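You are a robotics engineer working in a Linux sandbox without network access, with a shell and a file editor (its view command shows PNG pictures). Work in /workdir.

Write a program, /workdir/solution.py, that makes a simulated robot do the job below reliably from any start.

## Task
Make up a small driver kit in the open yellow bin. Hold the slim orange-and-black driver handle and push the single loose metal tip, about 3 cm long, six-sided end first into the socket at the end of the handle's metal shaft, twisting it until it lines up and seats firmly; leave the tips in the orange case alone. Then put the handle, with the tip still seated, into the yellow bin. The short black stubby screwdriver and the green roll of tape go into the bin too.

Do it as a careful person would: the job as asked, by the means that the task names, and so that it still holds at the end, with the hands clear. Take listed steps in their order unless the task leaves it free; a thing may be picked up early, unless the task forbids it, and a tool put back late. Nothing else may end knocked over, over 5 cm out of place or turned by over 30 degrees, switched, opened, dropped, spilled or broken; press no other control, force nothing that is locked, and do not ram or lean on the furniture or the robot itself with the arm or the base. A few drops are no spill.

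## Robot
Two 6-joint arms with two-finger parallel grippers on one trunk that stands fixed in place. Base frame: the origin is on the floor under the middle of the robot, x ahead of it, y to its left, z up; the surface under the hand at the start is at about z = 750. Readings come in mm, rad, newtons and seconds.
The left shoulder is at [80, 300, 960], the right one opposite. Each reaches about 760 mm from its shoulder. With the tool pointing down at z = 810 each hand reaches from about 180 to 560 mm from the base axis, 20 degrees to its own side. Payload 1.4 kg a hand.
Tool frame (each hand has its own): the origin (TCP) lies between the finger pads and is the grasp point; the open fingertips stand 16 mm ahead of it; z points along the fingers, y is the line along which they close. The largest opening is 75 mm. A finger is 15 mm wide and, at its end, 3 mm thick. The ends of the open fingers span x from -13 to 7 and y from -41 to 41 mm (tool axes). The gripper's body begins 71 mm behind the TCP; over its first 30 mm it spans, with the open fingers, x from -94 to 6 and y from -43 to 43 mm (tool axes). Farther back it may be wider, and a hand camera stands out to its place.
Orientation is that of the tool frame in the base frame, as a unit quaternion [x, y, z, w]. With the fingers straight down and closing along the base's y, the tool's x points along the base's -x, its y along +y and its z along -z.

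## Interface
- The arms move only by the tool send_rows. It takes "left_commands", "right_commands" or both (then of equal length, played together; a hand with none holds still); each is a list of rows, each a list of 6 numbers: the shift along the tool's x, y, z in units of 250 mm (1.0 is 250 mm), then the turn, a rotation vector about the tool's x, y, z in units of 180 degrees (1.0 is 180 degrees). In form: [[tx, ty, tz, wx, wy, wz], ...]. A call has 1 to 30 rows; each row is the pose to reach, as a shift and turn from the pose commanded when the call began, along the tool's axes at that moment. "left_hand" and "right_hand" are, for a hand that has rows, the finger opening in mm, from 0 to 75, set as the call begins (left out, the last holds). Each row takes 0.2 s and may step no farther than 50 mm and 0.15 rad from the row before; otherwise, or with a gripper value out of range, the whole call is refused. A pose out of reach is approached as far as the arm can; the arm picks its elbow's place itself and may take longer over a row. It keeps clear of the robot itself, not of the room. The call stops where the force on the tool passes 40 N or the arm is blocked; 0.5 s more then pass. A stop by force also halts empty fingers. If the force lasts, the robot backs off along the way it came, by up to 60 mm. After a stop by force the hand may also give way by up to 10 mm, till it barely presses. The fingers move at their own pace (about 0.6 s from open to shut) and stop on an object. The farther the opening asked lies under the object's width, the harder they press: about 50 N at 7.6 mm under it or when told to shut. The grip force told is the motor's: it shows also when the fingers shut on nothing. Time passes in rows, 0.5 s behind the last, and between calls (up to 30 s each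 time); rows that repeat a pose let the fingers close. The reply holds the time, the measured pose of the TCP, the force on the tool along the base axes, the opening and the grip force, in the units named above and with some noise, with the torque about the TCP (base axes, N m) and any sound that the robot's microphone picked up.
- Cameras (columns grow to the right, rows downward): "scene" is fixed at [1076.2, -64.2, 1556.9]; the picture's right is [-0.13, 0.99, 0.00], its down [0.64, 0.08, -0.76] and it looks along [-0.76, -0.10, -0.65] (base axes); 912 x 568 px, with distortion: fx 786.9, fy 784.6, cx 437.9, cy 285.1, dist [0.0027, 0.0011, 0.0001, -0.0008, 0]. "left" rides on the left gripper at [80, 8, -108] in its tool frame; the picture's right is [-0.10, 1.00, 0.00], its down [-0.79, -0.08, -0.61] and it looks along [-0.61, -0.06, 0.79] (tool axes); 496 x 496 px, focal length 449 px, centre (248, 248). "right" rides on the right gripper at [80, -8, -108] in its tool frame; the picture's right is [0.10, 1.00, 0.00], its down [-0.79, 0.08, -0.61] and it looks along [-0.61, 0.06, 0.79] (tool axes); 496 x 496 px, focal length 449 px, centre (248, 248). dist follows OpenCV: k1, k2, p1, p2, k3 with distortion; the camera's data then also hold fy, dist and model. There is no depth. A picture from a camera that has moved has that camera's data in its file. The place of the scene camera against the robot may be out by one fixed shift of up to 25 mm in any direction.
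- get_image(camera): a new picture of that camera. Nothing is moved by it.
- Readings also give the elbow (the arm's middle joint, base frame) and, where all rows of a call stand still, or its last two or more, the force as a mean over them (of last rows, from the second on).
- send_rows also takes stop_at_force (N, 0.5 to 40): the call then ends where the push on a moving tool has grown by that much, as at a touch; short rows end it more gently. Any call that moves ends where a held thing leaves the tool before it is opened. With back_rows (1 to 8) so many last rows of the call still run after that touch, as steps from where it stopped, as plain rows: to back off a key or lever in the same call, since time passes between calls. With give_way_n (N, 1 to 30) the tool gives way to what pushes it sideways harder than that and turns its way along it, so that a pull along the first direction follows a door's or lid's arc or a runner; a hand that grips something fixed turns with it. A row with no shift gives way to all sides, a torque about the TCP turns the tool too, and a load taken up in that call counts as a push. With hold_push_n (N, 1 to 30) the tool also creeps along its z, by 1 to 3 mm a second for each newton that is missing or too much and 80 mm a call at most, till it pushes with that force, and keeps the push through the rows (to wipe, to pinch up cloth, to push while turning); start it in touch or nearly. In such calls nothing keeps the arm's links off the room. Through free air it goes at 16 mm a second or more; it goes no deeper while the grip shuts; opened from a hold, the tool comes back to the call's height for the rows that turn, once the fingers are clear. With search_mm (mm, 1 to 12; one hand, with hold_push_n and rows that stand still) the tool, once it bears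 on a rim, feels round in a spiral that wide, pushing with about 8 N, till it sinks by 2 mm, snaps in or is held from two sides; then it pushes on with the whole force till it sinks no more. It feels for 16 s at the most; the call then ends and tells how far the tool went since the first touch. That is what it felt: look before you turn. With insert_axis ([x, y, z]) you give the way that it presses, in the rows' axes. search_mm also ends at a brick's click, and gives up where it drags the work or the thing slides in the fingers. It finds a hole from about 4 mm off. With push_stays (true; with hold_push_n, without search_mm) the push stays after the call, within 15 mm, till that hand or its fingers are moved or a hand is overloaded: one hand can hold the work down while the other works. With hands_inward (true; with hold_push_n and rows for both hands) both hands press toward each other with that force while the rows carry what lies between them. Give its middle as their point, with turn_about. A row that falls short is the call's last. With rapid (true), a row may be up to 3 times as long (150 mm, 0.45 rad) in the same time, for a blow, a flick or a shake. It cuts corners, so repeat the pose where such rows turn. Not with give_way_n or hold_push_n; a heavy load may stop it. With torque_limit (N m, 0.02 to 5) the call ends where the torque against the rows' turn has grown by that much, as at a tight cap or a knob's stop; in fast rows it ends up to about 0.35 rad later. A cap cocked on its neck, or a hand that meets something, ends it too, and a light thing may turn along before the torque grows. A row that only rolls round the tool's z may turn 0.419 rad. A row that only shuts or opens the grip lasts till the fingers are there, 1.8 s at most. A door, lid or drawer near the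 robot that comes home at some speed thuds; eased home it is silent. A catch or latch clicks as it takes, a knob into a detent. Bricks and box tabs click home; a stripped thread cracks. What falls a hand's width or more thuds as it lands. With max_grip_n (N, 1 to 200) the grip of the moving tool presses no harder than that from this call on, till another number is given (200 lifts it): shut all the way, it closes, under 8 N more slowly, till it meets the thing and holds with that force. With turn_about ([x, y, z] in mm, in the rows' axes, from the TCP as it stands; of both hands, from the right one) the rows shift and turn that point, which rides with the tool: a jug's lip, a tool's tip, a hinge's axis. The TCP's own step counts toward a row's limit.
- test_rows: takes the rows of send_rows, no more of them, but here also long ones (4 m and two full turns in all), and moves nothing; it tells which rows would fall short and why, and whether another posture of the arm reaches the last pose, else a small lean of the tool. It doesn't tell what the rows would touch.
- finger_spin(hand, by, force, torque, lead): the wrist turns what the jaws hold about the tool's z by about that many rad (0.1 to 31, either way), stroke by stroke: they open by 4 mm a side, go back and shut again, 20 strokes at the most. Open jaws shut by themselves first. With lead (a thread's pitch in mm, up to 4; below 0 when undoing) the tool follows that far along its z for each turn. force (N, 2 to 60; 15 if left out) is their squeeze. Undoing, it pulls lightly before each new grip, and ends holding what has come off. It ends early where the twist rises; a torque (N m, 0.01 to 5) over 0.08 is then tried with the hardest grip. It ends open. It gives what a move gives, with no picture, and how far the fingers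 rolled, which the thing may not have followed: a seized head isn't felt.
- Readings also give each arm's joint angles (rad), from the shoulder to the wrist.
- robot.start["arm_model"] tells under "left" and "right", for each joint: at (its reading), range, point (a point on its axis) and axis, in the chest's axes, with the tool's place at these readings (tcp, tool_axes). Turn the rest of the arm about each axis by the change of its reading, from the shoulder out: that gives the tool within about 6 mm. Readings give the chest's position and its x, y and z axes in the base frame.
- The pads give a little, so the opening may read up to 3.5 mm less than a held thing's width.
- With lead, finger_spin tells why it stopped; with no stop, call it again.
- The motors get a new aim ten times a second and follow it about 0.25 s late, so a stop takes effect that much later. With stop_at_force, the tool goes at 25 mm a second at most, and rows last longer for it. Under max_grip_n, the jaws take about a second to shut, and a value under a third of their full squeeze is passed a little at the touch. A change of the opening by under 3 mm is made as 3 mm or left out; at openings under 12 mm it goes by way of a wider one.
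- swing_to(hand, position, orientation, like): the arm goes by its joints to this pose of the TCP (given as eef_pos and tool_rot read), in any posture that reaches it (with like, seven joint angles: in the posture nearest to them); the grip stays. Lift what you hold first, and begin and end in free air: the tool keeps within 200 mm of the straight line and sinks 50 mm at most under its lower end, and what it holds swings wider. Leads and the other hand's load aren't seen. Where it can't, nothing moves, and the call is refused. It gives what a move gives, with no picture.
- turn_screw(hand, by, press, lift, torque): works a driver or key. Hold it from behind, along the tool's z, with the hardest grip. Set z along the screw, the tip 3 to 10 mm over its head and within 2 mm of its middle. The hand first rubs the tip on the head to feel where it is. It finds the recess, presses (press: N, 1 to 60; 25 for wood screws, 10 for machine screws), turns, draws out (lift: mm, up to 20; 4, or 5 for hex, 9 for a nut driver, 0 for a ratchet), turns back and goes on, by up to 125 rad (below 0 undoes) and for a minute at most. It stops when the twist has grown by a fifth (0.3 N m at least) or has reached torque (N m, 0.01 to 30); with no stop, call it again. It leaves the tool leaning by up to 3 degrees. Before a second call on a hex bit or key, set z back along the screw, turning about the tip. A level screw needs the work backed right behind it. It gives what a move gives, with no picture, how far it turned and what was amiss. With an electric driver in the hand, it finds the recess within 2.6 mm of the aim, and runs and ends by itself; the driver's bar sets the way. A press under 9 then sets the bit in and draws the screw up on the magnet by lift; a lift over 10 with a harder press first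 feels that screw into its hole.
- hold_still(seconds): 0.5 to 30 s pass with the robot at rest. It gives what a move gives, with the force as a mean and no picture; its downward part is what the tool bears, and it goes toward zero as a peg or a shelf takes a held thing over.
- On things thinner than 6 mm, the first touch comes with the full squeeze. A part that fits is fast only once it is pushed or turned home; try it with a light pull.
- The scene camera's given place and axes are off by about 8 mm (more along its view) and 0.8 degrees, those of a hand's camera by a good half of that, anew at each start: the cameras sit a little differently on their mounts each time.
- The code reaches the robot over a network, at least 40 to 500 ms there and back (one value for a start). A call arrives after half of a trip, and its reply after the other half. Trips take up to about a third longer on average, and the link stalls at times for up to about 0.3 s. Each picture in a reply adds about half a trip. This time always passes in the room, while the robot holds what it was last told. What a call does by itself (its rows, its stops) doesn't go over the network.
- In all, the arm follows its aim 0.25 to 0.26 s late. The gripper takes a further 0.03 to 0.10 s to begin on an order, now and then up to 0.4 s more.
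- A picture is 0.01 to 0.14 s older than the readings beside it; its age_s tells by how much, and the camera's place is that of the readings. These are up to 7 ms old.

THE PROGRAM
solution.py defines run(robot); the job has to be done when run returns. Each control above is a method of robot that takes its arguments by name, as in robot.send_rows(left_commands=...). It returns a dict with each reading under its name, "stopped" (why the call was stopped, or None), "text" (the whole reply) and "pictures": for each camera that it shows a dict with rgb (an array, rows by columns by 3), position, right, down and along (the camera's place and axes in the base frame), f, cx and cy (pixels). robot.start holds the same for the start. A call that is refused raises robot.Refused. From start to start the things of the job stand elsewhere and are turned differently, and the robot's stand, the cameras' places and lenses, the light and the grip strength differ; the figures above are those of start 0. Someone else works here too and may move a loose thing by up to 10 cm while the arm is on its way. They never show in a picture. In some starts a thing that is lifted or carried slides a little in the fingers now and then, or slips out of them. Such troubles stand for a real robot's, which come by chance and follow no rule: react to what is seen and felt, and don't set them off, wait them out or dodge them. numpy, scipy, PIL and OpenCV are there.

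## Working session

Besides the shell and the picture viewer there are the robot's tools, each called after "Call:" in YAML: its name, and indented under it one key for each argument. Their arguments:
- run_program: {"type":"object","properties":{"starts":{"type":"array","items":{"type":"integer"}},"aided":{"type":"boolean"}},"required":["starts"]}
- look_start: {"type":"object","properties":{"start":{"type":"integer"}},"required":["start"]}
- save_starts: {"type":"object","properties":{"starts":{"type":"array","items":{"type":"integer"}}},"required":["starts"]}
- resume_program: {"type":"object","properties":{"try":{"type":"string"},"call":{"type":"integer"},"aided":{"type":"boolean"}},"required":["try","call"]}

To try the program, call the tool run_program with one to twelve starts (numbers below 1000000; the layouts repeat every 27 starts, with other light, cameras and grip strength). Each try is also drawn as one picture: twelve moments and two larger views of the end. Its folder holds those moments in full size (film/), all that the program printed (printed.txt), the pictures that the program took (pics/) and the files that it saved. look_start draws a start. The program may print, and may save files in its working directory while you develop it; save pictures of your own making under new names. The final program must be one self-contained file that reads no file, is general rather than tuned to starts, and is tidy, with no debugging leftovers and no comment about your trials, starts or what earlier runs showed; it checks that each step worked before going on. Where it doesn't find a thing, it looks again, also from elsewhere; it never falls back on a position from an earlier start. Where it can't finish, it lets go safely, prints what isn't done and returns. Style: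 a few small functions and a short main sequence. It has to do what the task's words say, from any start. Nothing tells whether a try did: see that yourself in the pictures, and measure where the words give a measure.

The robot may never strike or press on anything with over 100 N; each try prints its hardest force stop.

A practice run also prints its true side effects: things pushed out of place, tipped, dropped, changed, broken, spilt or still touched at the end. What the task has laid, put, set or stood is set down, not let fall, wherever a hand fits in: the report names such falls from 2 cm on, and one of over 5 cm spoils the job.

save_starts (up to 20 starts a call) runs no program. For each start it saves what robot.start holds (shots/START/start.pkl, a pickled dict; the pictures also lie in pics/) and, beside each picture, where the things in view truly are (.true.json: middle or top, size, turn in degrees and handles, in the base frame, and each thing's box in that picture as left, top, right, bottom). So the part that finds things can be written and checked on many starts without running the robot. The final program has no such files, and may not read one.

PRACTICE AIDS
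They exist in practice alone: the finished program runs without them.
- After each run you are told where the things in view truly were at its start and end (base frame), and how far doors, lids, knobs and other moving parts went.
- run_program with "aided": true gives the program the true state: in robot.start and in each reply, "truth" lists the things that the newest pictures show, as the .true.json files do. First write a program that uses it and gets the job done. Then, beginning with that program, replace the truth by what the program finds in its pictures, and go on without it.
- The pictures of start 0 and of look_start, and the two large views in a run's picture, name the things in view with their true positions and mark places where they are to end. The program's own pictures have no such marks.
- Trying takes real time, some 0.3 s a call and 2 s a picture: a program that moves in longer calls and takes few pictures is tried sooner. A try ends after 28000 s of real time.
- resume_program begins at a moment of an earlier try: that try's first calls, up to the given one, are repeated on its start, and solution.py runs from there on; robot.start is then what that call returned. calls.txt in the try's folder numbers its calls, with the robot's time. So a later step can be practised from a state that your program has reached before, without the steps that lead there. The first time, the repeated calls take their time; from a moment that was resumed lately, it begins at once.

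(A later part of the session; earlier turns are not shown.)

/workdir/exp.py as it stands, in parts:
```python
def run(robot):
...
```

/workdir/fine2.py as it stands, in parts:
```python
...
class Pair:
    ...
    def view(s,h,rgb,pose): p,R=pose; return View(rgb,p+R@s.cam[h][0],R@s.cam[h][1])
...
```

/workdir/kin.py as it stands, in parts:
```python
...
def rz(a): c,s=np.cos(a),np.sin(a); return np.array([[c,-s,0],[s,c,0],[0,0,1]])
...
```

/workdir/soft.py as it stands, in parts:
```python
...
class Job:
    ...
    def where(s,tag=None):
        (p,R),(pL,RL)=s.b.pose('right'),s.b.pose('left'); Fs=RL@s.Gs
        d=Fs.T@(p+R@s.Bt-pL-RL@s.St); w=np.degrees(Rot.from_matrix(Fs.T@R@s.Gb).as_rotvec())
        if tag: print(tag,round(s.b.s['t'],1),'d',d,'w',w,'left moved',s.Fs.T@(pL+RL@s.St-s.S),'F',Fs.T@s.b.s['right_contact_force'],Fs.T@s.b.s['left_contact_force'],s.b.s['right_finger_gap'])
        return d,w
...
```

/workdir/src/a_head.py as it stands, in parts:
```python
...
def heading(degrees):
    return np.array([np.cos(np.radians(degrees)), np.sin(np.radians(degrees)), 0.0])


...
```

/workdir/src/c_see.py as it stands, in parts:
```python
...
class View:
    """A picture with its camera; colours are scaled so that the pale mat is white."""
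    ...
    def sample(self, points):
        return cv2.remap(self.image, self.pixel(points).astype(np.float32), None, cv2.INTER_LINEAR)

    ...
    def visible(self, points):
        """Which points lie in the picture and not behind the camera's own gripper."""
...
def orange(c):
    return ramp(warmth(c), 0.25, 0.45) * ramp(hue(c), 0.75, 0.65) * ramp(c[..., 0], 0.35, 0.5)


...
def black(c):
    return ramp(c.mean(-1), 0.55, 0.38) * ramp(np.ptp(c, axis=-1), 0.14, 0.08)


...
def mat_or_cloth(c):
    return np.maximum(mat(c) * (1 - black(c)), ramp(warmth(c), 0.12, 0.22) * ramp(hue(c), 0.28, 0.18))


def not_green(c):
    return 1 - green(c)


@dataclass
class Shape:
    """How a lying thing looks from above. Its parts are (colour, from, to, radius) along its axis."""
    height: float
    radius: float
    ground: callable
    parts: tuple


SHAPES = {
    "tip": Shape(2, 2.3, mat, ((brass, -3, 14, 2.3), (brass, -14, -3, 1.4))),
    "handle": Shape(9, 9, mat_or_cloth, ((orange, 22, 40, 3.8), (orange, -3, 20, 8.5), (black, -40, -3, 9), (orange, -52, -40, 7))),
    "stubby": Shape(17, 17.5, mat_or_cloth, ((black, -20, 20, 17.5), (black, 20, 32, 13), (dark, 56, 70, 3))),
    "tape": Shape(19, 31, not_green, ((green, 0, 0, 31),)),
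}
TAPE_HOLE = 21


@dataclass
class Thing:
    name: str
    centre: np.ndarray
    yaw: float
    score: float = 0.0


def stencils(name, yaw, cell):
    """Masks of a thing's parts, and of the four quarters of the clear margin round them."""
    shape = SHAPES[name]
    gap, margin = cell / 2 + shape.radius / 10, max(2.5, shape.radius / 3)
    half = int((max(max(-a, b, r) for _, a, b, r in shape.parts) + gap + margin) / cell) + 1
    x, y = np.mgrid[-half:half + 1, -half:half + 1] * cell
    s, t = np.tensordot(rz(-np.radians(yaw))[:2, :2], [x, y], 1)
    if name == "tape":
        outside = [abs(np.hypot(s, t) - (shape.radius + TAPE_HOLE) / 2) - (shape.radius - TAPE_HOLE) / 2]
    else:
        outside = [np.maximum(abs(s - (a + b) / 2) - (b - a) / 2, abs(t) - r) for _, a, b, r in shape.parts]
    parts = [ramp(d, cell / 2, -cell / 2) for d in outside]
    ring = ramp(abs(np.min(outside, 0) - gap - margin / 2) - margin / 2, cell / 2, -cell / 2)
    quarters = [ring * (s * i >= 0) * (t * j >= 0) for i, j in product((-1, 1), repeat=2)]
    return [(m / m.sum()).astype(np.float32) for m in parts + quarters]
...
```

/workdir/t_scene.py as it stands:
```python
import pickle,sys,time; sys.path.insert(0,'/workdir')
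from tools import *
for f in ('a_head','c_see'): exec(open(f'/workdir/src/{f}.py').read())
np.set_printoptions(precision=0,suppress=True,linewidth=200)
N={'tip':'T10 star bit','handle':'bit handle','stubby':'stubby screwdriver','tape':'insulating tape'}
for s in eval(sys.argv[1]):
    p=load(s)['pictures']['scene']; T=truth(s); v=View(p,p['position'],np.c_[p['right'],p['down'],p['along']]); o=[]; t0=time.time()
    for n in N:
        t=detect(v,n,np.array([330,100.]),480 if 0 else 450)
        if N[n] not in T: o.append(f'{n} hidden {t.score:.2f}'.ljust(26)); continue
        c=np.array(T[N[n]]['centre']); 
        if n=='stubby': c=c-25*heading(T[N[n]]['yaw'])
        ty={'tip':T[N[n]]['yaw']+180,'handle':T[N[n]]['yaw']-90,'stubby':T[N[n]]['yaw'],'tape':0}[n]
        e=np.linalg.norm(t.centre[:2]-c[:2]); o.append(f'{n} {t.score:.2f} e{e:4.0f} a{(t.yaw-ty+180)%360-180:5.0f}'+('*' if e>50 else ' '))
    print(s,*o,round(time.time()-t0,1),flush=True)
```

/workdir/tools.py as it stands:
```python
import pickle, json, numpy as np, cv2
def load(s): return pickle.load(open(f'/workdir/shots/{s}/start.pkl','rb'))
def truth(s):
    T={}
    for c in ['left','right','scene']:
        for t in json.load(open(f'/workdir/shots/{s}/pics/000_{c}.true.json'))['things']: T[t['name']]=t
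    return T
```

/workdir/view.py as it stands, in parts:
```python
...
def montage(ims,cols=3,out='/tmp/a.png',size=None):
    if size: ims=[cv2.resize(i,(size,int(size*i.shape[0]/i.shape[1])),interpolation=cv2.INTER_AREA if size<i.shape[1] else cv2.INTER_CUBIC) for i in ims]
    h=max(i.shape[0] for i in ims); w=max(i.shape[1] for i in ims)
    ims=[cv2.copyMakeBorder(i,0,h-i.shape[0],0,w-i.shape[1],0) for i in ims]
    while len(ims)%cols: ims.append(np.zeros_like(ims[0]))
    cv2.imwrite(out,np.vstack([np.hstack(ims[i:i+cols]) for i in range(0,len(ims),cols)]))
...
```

```bash
cd /workdir/src; python3 - <<'E'
s=open('c_see.py').read()
a=s.index('@dataclass\nclass Shape')
s=s[:a]+'''@dataclass
class Shape:
    """A turned body on the table: the height of its middle, the colour round it, and its parts as
    (colour, from, to, radius) along its axis. The first part is the one that catches the eye."""
    height: float
    ground: callable
    parts: tuple

    @property
    def radius(self):
        return max(part[3] for part in self.parts)


SHAPES = {  # the axis points to the tip's six-sided end, the handle's socket, the stubby's blade
    "tip": Shape(2, mat, ((brass, -3, 14, 2.2), (brass, -14, -3, 1.3))),
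    "handle": Shape(9, mat_or_cloth, ((orange, -3, 20, 8.5), (orange, 20, 40, 3.8), (black, -40, -3, 9),
                                      (orange, -51, -40, 7.5), (anything, 40, 52, 5))),
    "stubby": Shape(17, mat_or_cloth, ((black, -19, 19, 17), (black, 19, 32, 13), (dark, 56, 70, 2.8),
                                       (not_black, 34, 56, 2.8))),
    "tape": Shape(9.5, not_green, ((green, -9.5, 9.5, 31), (not_green, -9.5, 9.5, 21))),
}


@dataclass
class Thing:
    name: str
    centre: np.ndarray
    yaw: float
    score: float = 0.0

    @property
    def axis(self):
        return UP if self.name == "tape" else heading(self.yaw)


def overhead(view, centre, steps, cell):
    """The view laid flat on the level plane through `centre`: its colours and where it is valid."""
    points = centre + np.moveaxis(np.mgrid[-steps:steps + 1, -steps:steps + 1, :1], 0, -1)[:, :, 0] * cell
    return view.sample(points), view.visible(points)


def stencils(thing, ray, steps, cell):
    """Masks of a thing's parts as seen along a ray, then of four quarters of the margin round it."""
    shape = SHAPES[thing.name]
    flat = np.moveaxis(np.mgrid[-steps:steps + 1, -steps:steps + 1, :1], 0, -1) * cell
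    points = (flat + np.linspace(0.98, -0.98, 11)[:, None] * shape.height * ray / ray[2]).astype(np.float32)
    along = points @ thing.axis.astype(np.float32)
    off = np.einsum("ijkl,ijkl->ijk", points, points) - along ** 2
    label = np.zeros(along.shape, np.uint8)
    for k, (_, start, end, radius) in enumerate(shape.parts):
        label[(along > start) & (along < end) & (off < radius ** 2)] = k + 1
    label = np.take_along_axis(label, (label > 0).argmax(-1)[..., None], -1)[..., 0]
    away = cv2.distanceTransform((label == 0).astype(np.uint8), cv2.DIST_L2, 3) * cell
    ring = (away > cell) & (away < cell + max(3, shape.radius / 3))
    s, t, _ = np.moveaxis(flat[:, :, 0] @ rz(np.radians(thing.yaw)), -1, 0)
    masks = [label == k + 1 for k in range(len(shape.parts))]
    return masks + [ring & (s * i >= 0) & (t * j >= 0) for i, j in product((-1, 1), repeat=2)]


def match(view, name, centre, reach, cell, yaws):
    """The best fit of a thing's shape within `reach` of `centre`."""
    shape, ray = SHAPES[name], view.origin - centre
    size = max(max(-a, b, r) for _, a, b, r in shape.parts) + shape.height * np.hypot(*ray[:2]) / ray[2] / 2
    half, steps = int(1.25 * size / cell) + 4, int(reach / cell)
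    colours, seen = overhead(view, centre, half + steps, cell)
    maps = [colour(colours) for colour, *_ in shape.parts] + 4 * [shape.ground(colours)]
    maps = [cv2.GaussianBlur(np.where(seen, m, 0.4).astype(np.float32), (0, 0), 0.6) for m in maps]
    best = Thing(name, centre, 0)
    for yaw in yaws:
        masks = stencils(Thing(name, centre, yaw), ray, half, cell)
        fits = [(cv2.matchTemplate(m, k.astype(np.float32), cv2.TM_CCORR).clip(0) + 0.5) / (k.sum() + 1)
                for m, k in zip(maps, masks)]
        score = np.prod(fits, 0) ** 0.5
        i, j = np.unravel_index(score.argmax(), score.shape)
        if score[i, j] > best.score:
            best = Thing(name, centre + np.array([i - steps, j - steps, 0]) * cell, yaw, score[i, j])
    return best


def detect(view, name, centre, reach):
    """What looks like the named thing within `reach` of `centre`, the best fit first."""
    shape = SHAPES[name]
    colour, start, end, radius = shape.parts[0]
    cell = min(2.5, radius / 2.2)
    centre, steps = np.array([centre[0], centre[1], TABLE + shape.height]), int(reach / cell)
    colours, seen = overhead(view, centre, steps, cell)
    blob = cv2.GaussianBlur((colour(colours) * seen).astype(np.float32), (0, 0), radius / cell)
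    blob *= cv2.GaussianBlur(np.where(seen, shape.ground(colours), 0.8).astype(np.float32), (0, 0), 3 * radius / cell) ** 3
    peaks = np.argwhere((blob == ndimage.maximum_filter(blob, int(30 / cell))) & (blob > 0.02))
    found = []
    for peak in sorted(peaks, key=lambda p: -blob[tuple(p)])[:6]:
        yaws = [0] if name == "tape" else range(0, 360, 12)
        found.append(match(view, name, centre + np.append(peak - steps, 0) * cell, 12 * cell, cell, yaws))
    found = sorted(found, key=lambda thing: -thing.score)[:2]
    return sorted((refine(view, thing, cell) for thing in found if thing.score > 0.1), key=lambda thing: -thing.score)


def refine(view, thing, cell):
    yaws = thing.yaw + np.arange(-8, 9, 1.5)
    yaws = {"tape": [0], "tip": [*yaws, *yaws + 180]}.get(thing.name, yaws)
    return match(view, thing.name, thing.centre, 4, cell / 3, yaws)


'''
s=s.replace('''def not_green(c):''','''def anything(c):
    return np.ones(c.shape[:-1])


def not_black(c):
    return 1 - 0.8 * black(c)


def not_green(c):''')
open('c_see.py','w').write(s)
E
cd ..; sed -i "s/t=detect(v,n,np.array(\[330,100.\]),480 if 0 else 450)/ts=detect(v,n,np.array([330,100.]),450); t=(ts+[Thing(n,np.zeros(3),0)])[0]/; s/o.append(f'{n} {t.score:.2f} e/o.append(f'{n[:2]} {t.score:.2f} {ts[1].score if len(ts)>1 else 0:.2f} e/" t_scene.py;  export OMP_NUM_THREADS=1; (python3 t_scene.py 'range(0,20)' > /tmp/o1 & python3 t_scene.py 'range(20,40)' > /tmp/o2; wait); cat /tmp/o1 /tmp/o2
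```

```text
0 ti 0.75 0.23 e  32 a    1  ha 0.60 0.26 e  31 a   -0  st 0.52 0.24 e  31 a    4  ta 0.94 0.00 e  31 a    0  21.8
1 ti 0.80 0.42 e  21 a    1  ha 0.38 0.15 e  18 a    1  st 0.54 0.42 e  16 a    7  ta 0.93 0.00 e  19 a    0  24.1
2 ti 0.77 0.49 e  24 a   -0  ha 0.48 0.18 e  25 a   -0  st 0.55 0.40 e  27 a    4  ta 0.94 0.00 e  24 a    0  21.9
3 ti 0.61 0.57 e  34 a  180  ha 0.33 0.00 e  34 a   -0  st 0.75 0.40 e  33 a   -6  ta 0.93 0.00 e  33 a    0  25.8
4 ti 0.71 0.55 e  13 a    1  ha 0.59 0.23 e  15 a   -0  st 0.60 0.32 e  18 a    6  ta 0.94 0.00 e  13 a    0  23.3
5 ti 0.80 0.31 e  13 a    2  ha 0.61 0.32 e  14 a    1  st 0.66 0.24 e  15 a   -5  ta 0.94 0.00 e  15 a    0  27.4
6 ti 0.74 0.47 e  23 a  180  ha 0.33 0.17 e  27 a   -0  st 0.34 0.29 e 383 a   16* ta 0.92 0.00 e  27 a    0  26.3
7 ti 0.80 0.12 e  19 a    2  ha 0.57 0.28 e  16 a    1  st 0.53 0.23 e  18 a  158  ta 0.94 0.00 e  16 a    0  28.9
8 ti 0.74 0.55 e  20 a  178  ha 0.50 0.16 e  16 a   -2  st 0.54 0.47 e  13 a   -2  ta 0.94 0.25 e  17 a    0  22.8
9 ti 0.48 0.46 e  26 a   -8  ha 0.48 0.16 e  24 a    1  st 0.68 0.47 e  28 a    3  ta 0.90 0.00 e  24 a    0  24.9
10 ti 0.59 0.56 e 389 a  180* ha 0.28 0.12 e  23 a   -0  st 0.75 0.45 e  22 a   -0  ta 0.93 0.00 e  22 a    0  25.0
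11 ti 0.52 0.50 e 335 a  -94* ha 0.53 0.19 e  38 a   -0  st 0.65 0.40 e  35 a    4  ta 0.93 0.22 e  38 a    0  25.7
12 ti 0.80 0.40 e  10 a    2  ha 0.58 0.30 e  14 a   -0  st 0.35 0.33 e  76 a  -20* ta 0.94 0.00 e  11 a    0  24.7
13 ti 0.66 0.64 e   2 a  178  ha 0.20 0.00 e   5 a   -2  st 0.47 0.25 e   1 a   -6  ta 0.94 0.00 e   7 a    0  26.8
14 ti 0.85 0.85 e  31 a    1  ha 0.53 0.25 e  29 a   -0  st 0.60 0.30 e  27 a    6  ta 0.93 0.00 e  34 a    0  24.2
15 ti 0.81 0.29 e  20 a   -0  ha 0.60 0.29 e  20 a   -0  st 0.64 0.34 e  17 a    5  ta 0.89 0.00 e  21 a    0  22.9
16 ti 0.73 0.42 e  24 a  178  ha 0.60 0.19 e  25 a   -0  st 0.63 0.24 e  22 a   -4  ta 0.94 0.00 e  24 a    0  25.5
17 ti 0.84 0.40 e  29 a   -0  ha 0.60 0.22 e  30 a   -0  st 0.65 0.38 e  32 a    3  ta 0.94 0.00 e  28 a    0  25.3
18 ti 0.76 0.20 e  21 a    1  ha 0.63 0.29 e  20 a    1  st 0.70 0.27 e  26 a    0  ta 0.94 0.00 e  19 a    0  21.0
19 ti 0.66 0.57 e  26 a  180  ha 0.44 0.15 e  28 a    1  st 0.38 0.37 e 199 a  -26* ta 0.92 0.22 e  26 a    0  24.0
20 ti 0.55 0.55 e 404 a -179* ha 0.45 0.20 e  15 a   -0  st 0.56 0.32 e   8 a   -2  ta 0.93 0.00 e  17 a    0  19.8
21 ti 0.74 0.43 e  38 a  178  ha 0.39 0.22 e  29 a    1  st 0.58 0.44 e  27 a   -5  ta 0.91 0.00 e  34 a    0  23.0
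22 ti 0.61 0.53 e  24 a -179  ha 0.12 0.00 e  24 a    2  st 0.65 0.35 e  25 a    1  ta 0.92 0.29 e  23 a    0  21.9
23 ti 0.76 0.70 e  16 a  180  ha 0.00 0.00 e 432 a -180* st 0.72 0.38 e  15 a    4  ta 0.94 0.00 e  16 a    0  20.1
24 ti 0.82 0.35 e  19 a    1  ha 0.58 0.27 e  19 a    1  st 0.62 0.23 e  18 a   -7  ta 0.94 0.00 e  17 a    0  24.8
25 ti 0.61 0.53 e  36 a  180  ha 0.38 0.10 e  39 a   -0  st 0.65 0.41 e  40 a    3  ta 0.93 0.00 e  37 a    0  28.1
26 ti 0.64 0.49 e  42 a -179  ha 0.26 0.08 e  44 a    1  st 0.63 0.32 e  50 a   -5* ta 0.91 0.00 e  46 a    0  27.9
27 ti 0.66 0.46 e  20 a -179  ha 0.51 0.19 e  20 a    1  st 0.65 0.44 e  28 a   -0  ta 0.89 0.00 e  18 a    0  23.8
28 ti 0.69 0.51 e  27 a  180  ha 0.50 0.16 e  27 a    1  st 0.62 0.47 e  29 a    1  ta 0.93 0.00 e  28 a    0  22.7
29 ti 0.87 0.87 e  20 a    2  ha 0.37 0.20 e  16 a   -0  st 0.50 0.27 e  16 a    6  ta 0.94 0.00 e  19 a    0  23.4
30 ti 0.81 0.54 e  28 a    1  ha 0.53 0.20 e  31 a   -0  st 0.59 0.41 e  33 a   -2  ta 0.90 0.21 e  32 a    0  25.0
31 ti 0.81 0.48 e  11 a    1  ha 0.60 0.26 e  10 a   -0  st 0.63 0.31 e  11 a    6  ta 0.94 0.00 e  10 a    0  20.8
32 ti 0.77 0.51 e  41 a    1  ha 0.36 0.14 e  42 a    1  st 0.50 0.35 e  42 a   -8  ta 0.93 0.00 e  44 a    0  26.8
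33 ti 0.66 0.57 e   9 a  180  ha 0.34 0.10 e  10 a   -0  st 0.39 0.39 e 492 a  -46* ta 0.94 0.00 e   8 a    0  28.3
34 ti 0.66 0.52 e  30 a  178  ha 0.28 0.11 e  33 a   -0  st 0.80 0.31 e  31 a   -0  ta 0.93 0.00 e  32 a    0  26.3
35 ti 0.76 0.63 e  34 a -179  ha 0.29 0.11 e  36 a   -0  st 0.52 0.31 e  34 a   -2  ta 0.95 0.00 e  36 a    0  27.0
36 ti 0.56 0.47 e  21 a   -8  ha 0.46 0.16 e  20 a   -0  st 0.70 0.35 e  24 a    3  ta 0.92 0.00 e  21 a    0  24.2
37 ti 0.67 0.43 e  38 a  180  ha 0.54 0.27 e  38 a    1  st 0.32 0.28 e  57 a -178* ta 0.92 0.00 e  35 a    0  21.2
38 ti 0.63 0.49 e  32 a  180  ha 0.23 0.00 e  39 a   -0  st 0.44 0.31 e  35 a -176  ta 0.94 0.00 e  33 a    0  22.0
39 ti 0.71 0.69 e 312 a    1* ha 0.48 0.00 e  24 a   -0  st 0.42 0.38 e 390 a   64* ta 0.90 0.24 e  22 a    0  23.6
```

```bash
cd /workdir; cat > /tmp/t.py <<'E'
import pickle,sys,time,cProfile,pstats; sys.path.insert(0,'/workdir')
from tools import *; from view import *
for f in ('a_head','c_see'): exec(open(f'/workdir/src/{f}.py').read())
p=load(1)['pictures']['scene']; v=View(p,p['position'],np.c_[p['right'],p['down'],p['along']])
cProfile.run("[detect(v,n,np.array([330,100.]),450) for n in SHAPES]",'/tmp/p'); pstats.Stats('/tmp/p').sort_stats('tottime').print_stats(6)
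ims=[]
for s,n in ((22,'bit handle'),(23,'bit handle'),(13,'bit handle'),(38,'bit handle'),(1,'bit handle'),(6,'stubby screwdriver'),(12,'stubby screwdriver'),(19,'stubby screwdriver'),(33,'stubby screwdriver'),(37,'stubby screwdriver'),(39,'stubby screwdriver'),(0,'stubby screwdriver')):
    p=load(s)['pictures']['scene']; v=View(p,p['position'],np.c_[p['right'],p['down'],p['along']])
    c,seen=overhead(v,np.array(truth(s)[n]['centre']),75,1.2)
    ims.append(np.vstack([np.clip(c[...,::-1]*200,0,255),255*np.stack([black(c),mat_or_cloth(c),orange(c)],-1)]).astype(np.uint8))
montage(ims,12)
E
python3 /tmp/t.py | grep -A8 ncalls | cut -c1-130
```

```text
   ncalls  tottime  percall  cumtime  percall filename:lineno(function)
     4848   20.307    0.004   20.307    0.004 {matchTemplate}
      638    1.464    0.002    2.187    0.003 <string>:146(stencils)
       60    0.781    0.013    0.810    0.014 <string>:20(pixel)
     5704    0.369    0.000    0.369    0.000 {method 'reduce' of 'numpy.ufunc' objects}
     7634    0.243    0.000    0.243    0.000 {method 'astype' of 'numpy.ndarray' objects}
       26    0.184    0.007   23.351    0.898 <string>:164(match)
```

View /tmp/a.png

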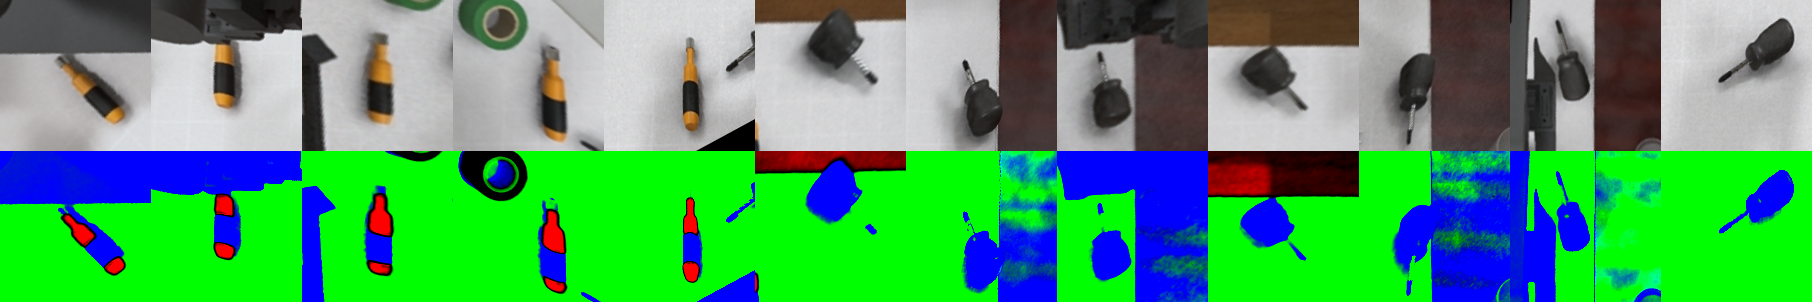

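```bash
cd /workdir; ls -la . src; cat src/a_head.py; cat src/c_see.py
```

```text
.:
total 112
drwxr-xr-x  7 agent agent  4096 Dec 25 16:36 .
drwxr-xr-x 22 root  root   4096 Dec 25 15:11 ..
-rw-r--r--  1 agent agent   380 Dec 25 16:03 cv.py
-rw-r--r--  1 agent agent  1678 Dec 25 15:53 dev.py
-rw-r--r--  1 agent agent  1563 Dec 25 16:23 exp.py
-rw-r--r--  1 agent agent  1427 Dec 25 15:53 exp_ins.py
-rw-r--r--  1 agent agent  2637 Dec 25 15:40 exp_pick.py
-rw-r--r--  1 agent agent  7409 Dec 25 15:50 fine.py
-rw-r--r--  1 agent agent  6121 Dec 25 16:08 fine2.py
-rw-r--r--  1 agent agent  2021 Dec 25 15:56 kin.py
drwxr-xr-x  2 agent agent  4096 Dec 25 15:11 pics
drwxr-xr-x 23 agent agent  4096 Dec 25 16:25 runs
drwxr-xr-x 42 agent agent  4096 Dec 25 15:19 shots
-rw-r--r--  1 agent agent   283 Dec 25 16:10 show.sh
-rw-r--r--  1 agent agent  2945 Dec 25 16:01 soft.py
-rw-r--r--  1 agent agent 17587 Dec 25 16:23 solution.py
drwxr-xr-x  2 agent agent  4096 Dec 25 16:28 src
drwxr-xr-x  3 agent agent  4096 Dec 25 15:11 start0
-rw-r--r--  1 agent agent  1083 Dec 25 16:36 t_scene.py
-rw-r--r--  1 agent agent   294 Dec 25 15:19 tools.py
-rw-r--r--  1 agent agent  1076 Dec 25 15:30 view.py
-rw-r--r--  1 agent agent  1832 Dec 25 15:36 vis.py

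src:
total 24
drwxr-xr-x 2 agent agent 4096 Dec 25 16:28 .
drwxr-xr-x 7 agent agent 4096 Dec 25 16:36 ..
-rw-r--r-- 1 agent agent 1554 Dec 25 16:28 a_head.py
-rw-r--r-- 1 agent agent 8609 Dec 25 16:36 c_see.py
"""Seat the loose tip in the driver handle, then put handle, stubby driver and tape into the bin.

Lengths are in mm and forces in N. A pose is a pair (position, rotation matrix) in the base frame.
"""
from dataclasses import dataclass
from itertools import product

import cv2
import numpy as np
from scipy import ndimage, optimize
from scipy.spatial.transform import Rotation

TABLE = 750.0
UP = np.array([0.0, 0.0, 1.0])
SIDE = {"left": 1, "right": -1}
OTHER = {"left": "right", "right": "left"}


class Failed(Exception):
    """A step did not work out."""


def unit(v):
    return np.asarray(v, float) / np.linalg.norm(v)


def ramp(v, zero, one):
    return np.clip((v - zero) / (one - zero), 0, 1)


def heading(degrees):
    return np.array([np.cos(np.radians(degrees)), np.sin(np.radians(degrees)), 0.0])


def bearing(v):
    return np.degrees(np.arctan2(v[1], v[0]))


def rx(a):
    return np.array([[1, 0, 0], [0, np.cos(a), -np.sin(a)], [0, np.sin(a), np.cos(a)]])


def ry(a):
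    return np.array([[np.cos(a), 0, np.sin(a)], [0, 1, 0], [-np.sin(a), 0, np.cos(a)]])


def rz(a):
    return np.array([[np.cos(a), -np.sin(a), 0], [np.sin(a), np.cos(a), 0], [0, 0, 1]])


def turned(degrees):
    """Rotation matrix of a rotation vector in degrees."""
    return Rotation.from_rotvec(np.radians(degrees)).as_matrix()


def down(yaw, pitch=0, roll=0):
    """Fingers down, tool x heading `yaw`; then rolled about that heading and pitched about tool y."""
    return rz(np.radians(yaw)) @ rx(np.pi + np.radians(roll)) @ ry(np.radians(pitch))


# ---------------------------------------------------------------- pictures

HAND_FOCAL, HAND_CENTRE = 449.4, 247.5


class View:
    """A picture with its camera; colours are scaled so that the pale mat is white."""

    def __init__(self, picture, origin, axes, fingers=None):
        self.origin, self.axes, self.fingers = origin, axes, fingers
        self.focal = np.array([picture["f"], picture.get("fy", picture["f"])])
        self.centre = np.array([picture["cx"], picture["cy"]]) - 0.5
        self.dist = picture.get("dist", np.zeros(5))
        rgb = picture["rgb"].astype(np.float32)
        top = rgb.max(2)
        pale = rgb.min(2) > 0.68 * top
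        pale &= top >= np.percentile(top[pale], 70)
        self.image = rgb / np.median(rgb[pale], 0)

    def pixel(self, points):
        u = (points - self.origin) @ self.axes
        x, y = np.moveaxis(np.clip(u[..., :2] / np.maximum(u[..., 2:], 1), -1.3, 1.3), -1, 0)
        k1, k2, p1, p2, k3 = self.dist
        r = x * x + y * y
        bent = [x * k + 2 * p1 * x * y + p2 * (r + 2 * x * x), y * k + 2 * p2 * x * y + p1 * (r + 2 * y * y)]
        return np.stack(bent, -1) * self.focal + self.centre

    def sample(self, points):
        return cv2.remap(self.image, self.pixel(points).astype(np.float32), None, cv2.INTER_LINEAR)

    def strip(self, start, along, across, s, t):
        return self.sample(start + s[:, None, None] * along + t[None, :, None] * across)

    def visible(self, points):
        """Which points lie in the picture and not behind the camera's own gripper."""
        uv = self.pixel(points)
        seen = np.all((uv > 0) & (uv < np.array(self.image.shape[1::-1]) - 1), -1)
        if self.fingers:
            (p, R), gap = self.fingers
            eye, ray = (self.origin - p) @ R, (points - self.origin) @ R
            z = eye[2] + ray[..., 2] * (eye[0] - 10) / np.maximum(-ray[..., 0], 1e-3)
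            y = eye[1] + ray[..., 1] * (18 - eye[2]) / np.maximum(ray[..., 2], 1e-3)
            seen &= (z > 19) | ((abs(y) < gap / 2 - 2) & (z > -66))
        return seen

    def frame(self, point, axis):
        """For a rod through a point: the direction across it in the picture, and that toward the camera."""
        across = unit(np.cross(axis, point - self.origin))
        return across, np.cross(axis, across)


def warmth(c):
    return (c[..., 0] - c[..., 2]) / (c[..., 0] + c[..., 2] + 0.1)


def hue(c):
    return (c[..., 1] - c[..., 2]) / np.maximum(c[..., 0] - c[..., 2], 0.02)


def orange(c):
    return ramp(warmth(c), 0.25, 0.45) * ramp(hue(c), 0.75, 0.65) * ramp(c[..., 0], 0.35, 0.5)


def yellow(c):
    return ramp(warmth(c), 0.2, 0.35) * ramp(hue(c), 0.6, 0.7)


def brass(c):
    return ramp(warmth(c), 0.02, 0.12) * ramp(warmth(c), 0.6, 0.45) * ramp(hue(c), 0.35, 0.55)


def green(c):
    return ramp((c[..., 1] - np.maximum(c[..., 0], c[..., 2])) / (c[..., 1] + 0.05), 0.08, 0.22)


def black(c):
    return ramp(c.mean(-1), 0.55, 0.38) * ramp(np.ptp(c, axis=-1), 0.14, 0.08)


def dark(c):
    return ramp(c.mean(-1), 0.9, 0.5)


def mat(c):
    return ramp(c.mean(-1), 0.3, 0.5) * ramp(abs(warmth(c)), 0.16, 0.06) * (1 - green(c))


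def mat_or_cloth(c):
    return np.maximum(mat(c) * (1 - black(c)), ramp(warmth(c), 0.12, 0.22) * ramp(hue(c), 0.28, 0.18))


def anything(c):
    return np.ones(c.shape[:-1])


def not_black(c):
    return 1 - 0.8 * black(c)


def not_green(c):
    return 1 - green(c)


@dataclass
class Shape:
    """A turned body on the table: the height of its middle, the colour round it, and its parts as
    (colour, from, to, radius) along its axis. The first part is the one that catches the eye."""
    height: float
    ground: callable
    parts: tuple

    @property
    def radius(self):
        return max(part[3] for part in self.parts)


SHAPES = {  # the axis points to the tip's six-sided end, the handle's socket, the stubby's blade
    "tip": Shape(2, mat, ((brass, -3, 14, 2.2), (brass, -14, -3, 1.3))),
    "handle": Shape(9, mat_or_cloth, ((orange, -3, 20, 8.5), (orange, 20, 40, 3.8), (black, -40, -3, 9),
                                      (orange, -51, -40, 7.5), (anything, 40, 52, 5))),
    "stubby": Shape(17, mat_or_cloth, ((black, -19, 19, 17), (black, 19, 32, 13), (dark, 56, 70, 2.8),
                                       (not_black, 34, 56, 2.8))),
    "tape": Shape(9.5, not_green, ((green, -9.5, 9.5, 31), (not_green, -9.5, 9.5, 21))),
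}


@dataclass
class Thing:
    name: str
    centre: np.ndarray
    yaw: float
    score: float = 0.0

    @property
    def axis(self):
        return UP if self.name == "tape" else heading(self.yaw)


def overhead(view, centre, steps, cell):
    """The view laid flat on the level plane through `centre`: its colours and where it is valid."""
    points = centre + np.moveaxis(np.mgrid[-steps:steps + 1, -steps:steps + 1, :1], 0, -1)[:, :, 0] * cell
    return view.sample(points), view.visible(points)


def stencils(thing, ray, steps, cell):
    """Masks of a thing's parts as seen along a ray, then of four quarters of the margin round it."""
    shape = SHAPES[thing.name]
    flat = np.moveaxis(np.mgrid[-steps:steps + 1, -steps:steps + 1, :1], 0, -1) * cell
    points = (flat + np.linspace(0.98, -0.98, 11)[:, None] * shape.height * ray / ray[2]).astype(np.float32)
    along = points @ thing.axis.astype(np.float32)
    off = np.einsum("ijkl,ijkl->ijk", points, points) - along ** 2
    label = np.zeros(along.shape, np.uint8)
    for k, (_, start, end, radius) in enumerate(shape.parts):
        label[(along > start) & (along < end) & (off < radius ** 2)] = k + 1
    label = np.take_along_axis(label, (label > 0).argmax(-1)[..., None], -1)[..., 0]
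    away = cv2.distanceTransform((label == 0).astype(np.uint8), cv2.DIST_L2, 3) * cell
    ring = (away > cell) & (away < cell + max(3, shape.radius / 3))
    s, t, _ = np.moveaxis(flat[:, :, 0] @ rz(np.radians(thing.yaw)), -1, 0)
    masks = [label == k + 1 for k in range(len(shape.parts))]
    return masks + [ring & (s * i >= 0) & (t * j >= 0) for i, j in product((-1, 1), repeat=2)]


def match(view, name, centre, reach, cell, yaws):
    """The best fit of a thing's shape within `reach` of `centre`."""
    shape, ray = SHAPES[name], view.origin - centre
    size = max(max(-a, b, r) for _, a, b, r in shape.parts) + shape.height * np.hypot(*ray[:2]) / ray[2] / 2
    half, steps = int(1.25 * size / cell) + 4, int(reach / cell)
    colours, seen = overhead(view, centre, half + steps, cell)
    maps = [colour(colours) for colour, *_ in shape.parts] + 4 * [shape.ground(colours)]
    maps = [cv2.GaussianBlur(np.where(seen, m, 0.4).astype(np.float32), (0, 0), 0.6) for m in maps]
    best = Thing(name, centre, 0)
    for yaw in yaws:
        masks = stencils(Thing(name, centre, yaw), ray, half, cell)
        fits = [(cv2.matchTemplate(m, k.astype(np.float32), cv2.TM_CCORR).clip(0) + 0.5) / (k.sum() + 1)
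                for m, k in zip(maps, masks)]
        score = np.prod(fits, 0) ** 0.5
        i, j = np.unravel_index(score.argmax(), score.shape)
        if score[i, j] > best.score:
            best = Thing(name, centre + np.array([i - steps, j - steps, 0]) * cell, yaw, score[i, j])
    return best


def detect(view, name, centre, reach):
    """What looks like the named thing within `reach` of `centre`, the best fit first."""
    shape = SHAPES[name]
    colour, start, end, radius = shape.parts[0]
    cell = min(2.5, radius / 2.2)
    centre, steps = np.array([centre[0], centre[1], TABLE + shape.height]), int(reach / cell)
    colours, seen = overhead(view, centre, steps, cell)
    blob = cv2.GaussianBlur((colour(colours) * seen).astype(np.float32), (0, 0), radius / cell)
    blob *= cv2.GaussianBlur(np.where(seen, shape.ground(colours), 0.8).astype(np.float32), (0, 0), 3 * radius / cell) ** 3
    peaks = np.argwhere((blob == ndimage.maximum_filter(blob, int(30 / cell))) & (blob > 0.02))
    found = []
    for peak in sorted(peaks, key=lambda p: -blob[tuple(p)])[:6]:
        yaws = [0] if name == "tape" else range(0, 360, 12)
        found.append(match(view, name, centre + np.append(peak - steps, 0) * cell, 12 * cell, cell, yaws))
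    found = sorted(found, key=lambda thing: -thing.score)[:2]
    return sorted((refine(view, thing, cell) for thing in found if thing.score > 0.1), key=lambda thing: -thing.score)


def refine(view, thing, cell):
    yaws = thing.yaw + np.arange(-8, 9, 1.5)
    yaws = {"tape": [0], "tip": [*yaws, *yaws + 180]}.get(thing.name, yaws)
    return match(view, thing.name, thing.centre, 4, cell / 3, yaws)
```

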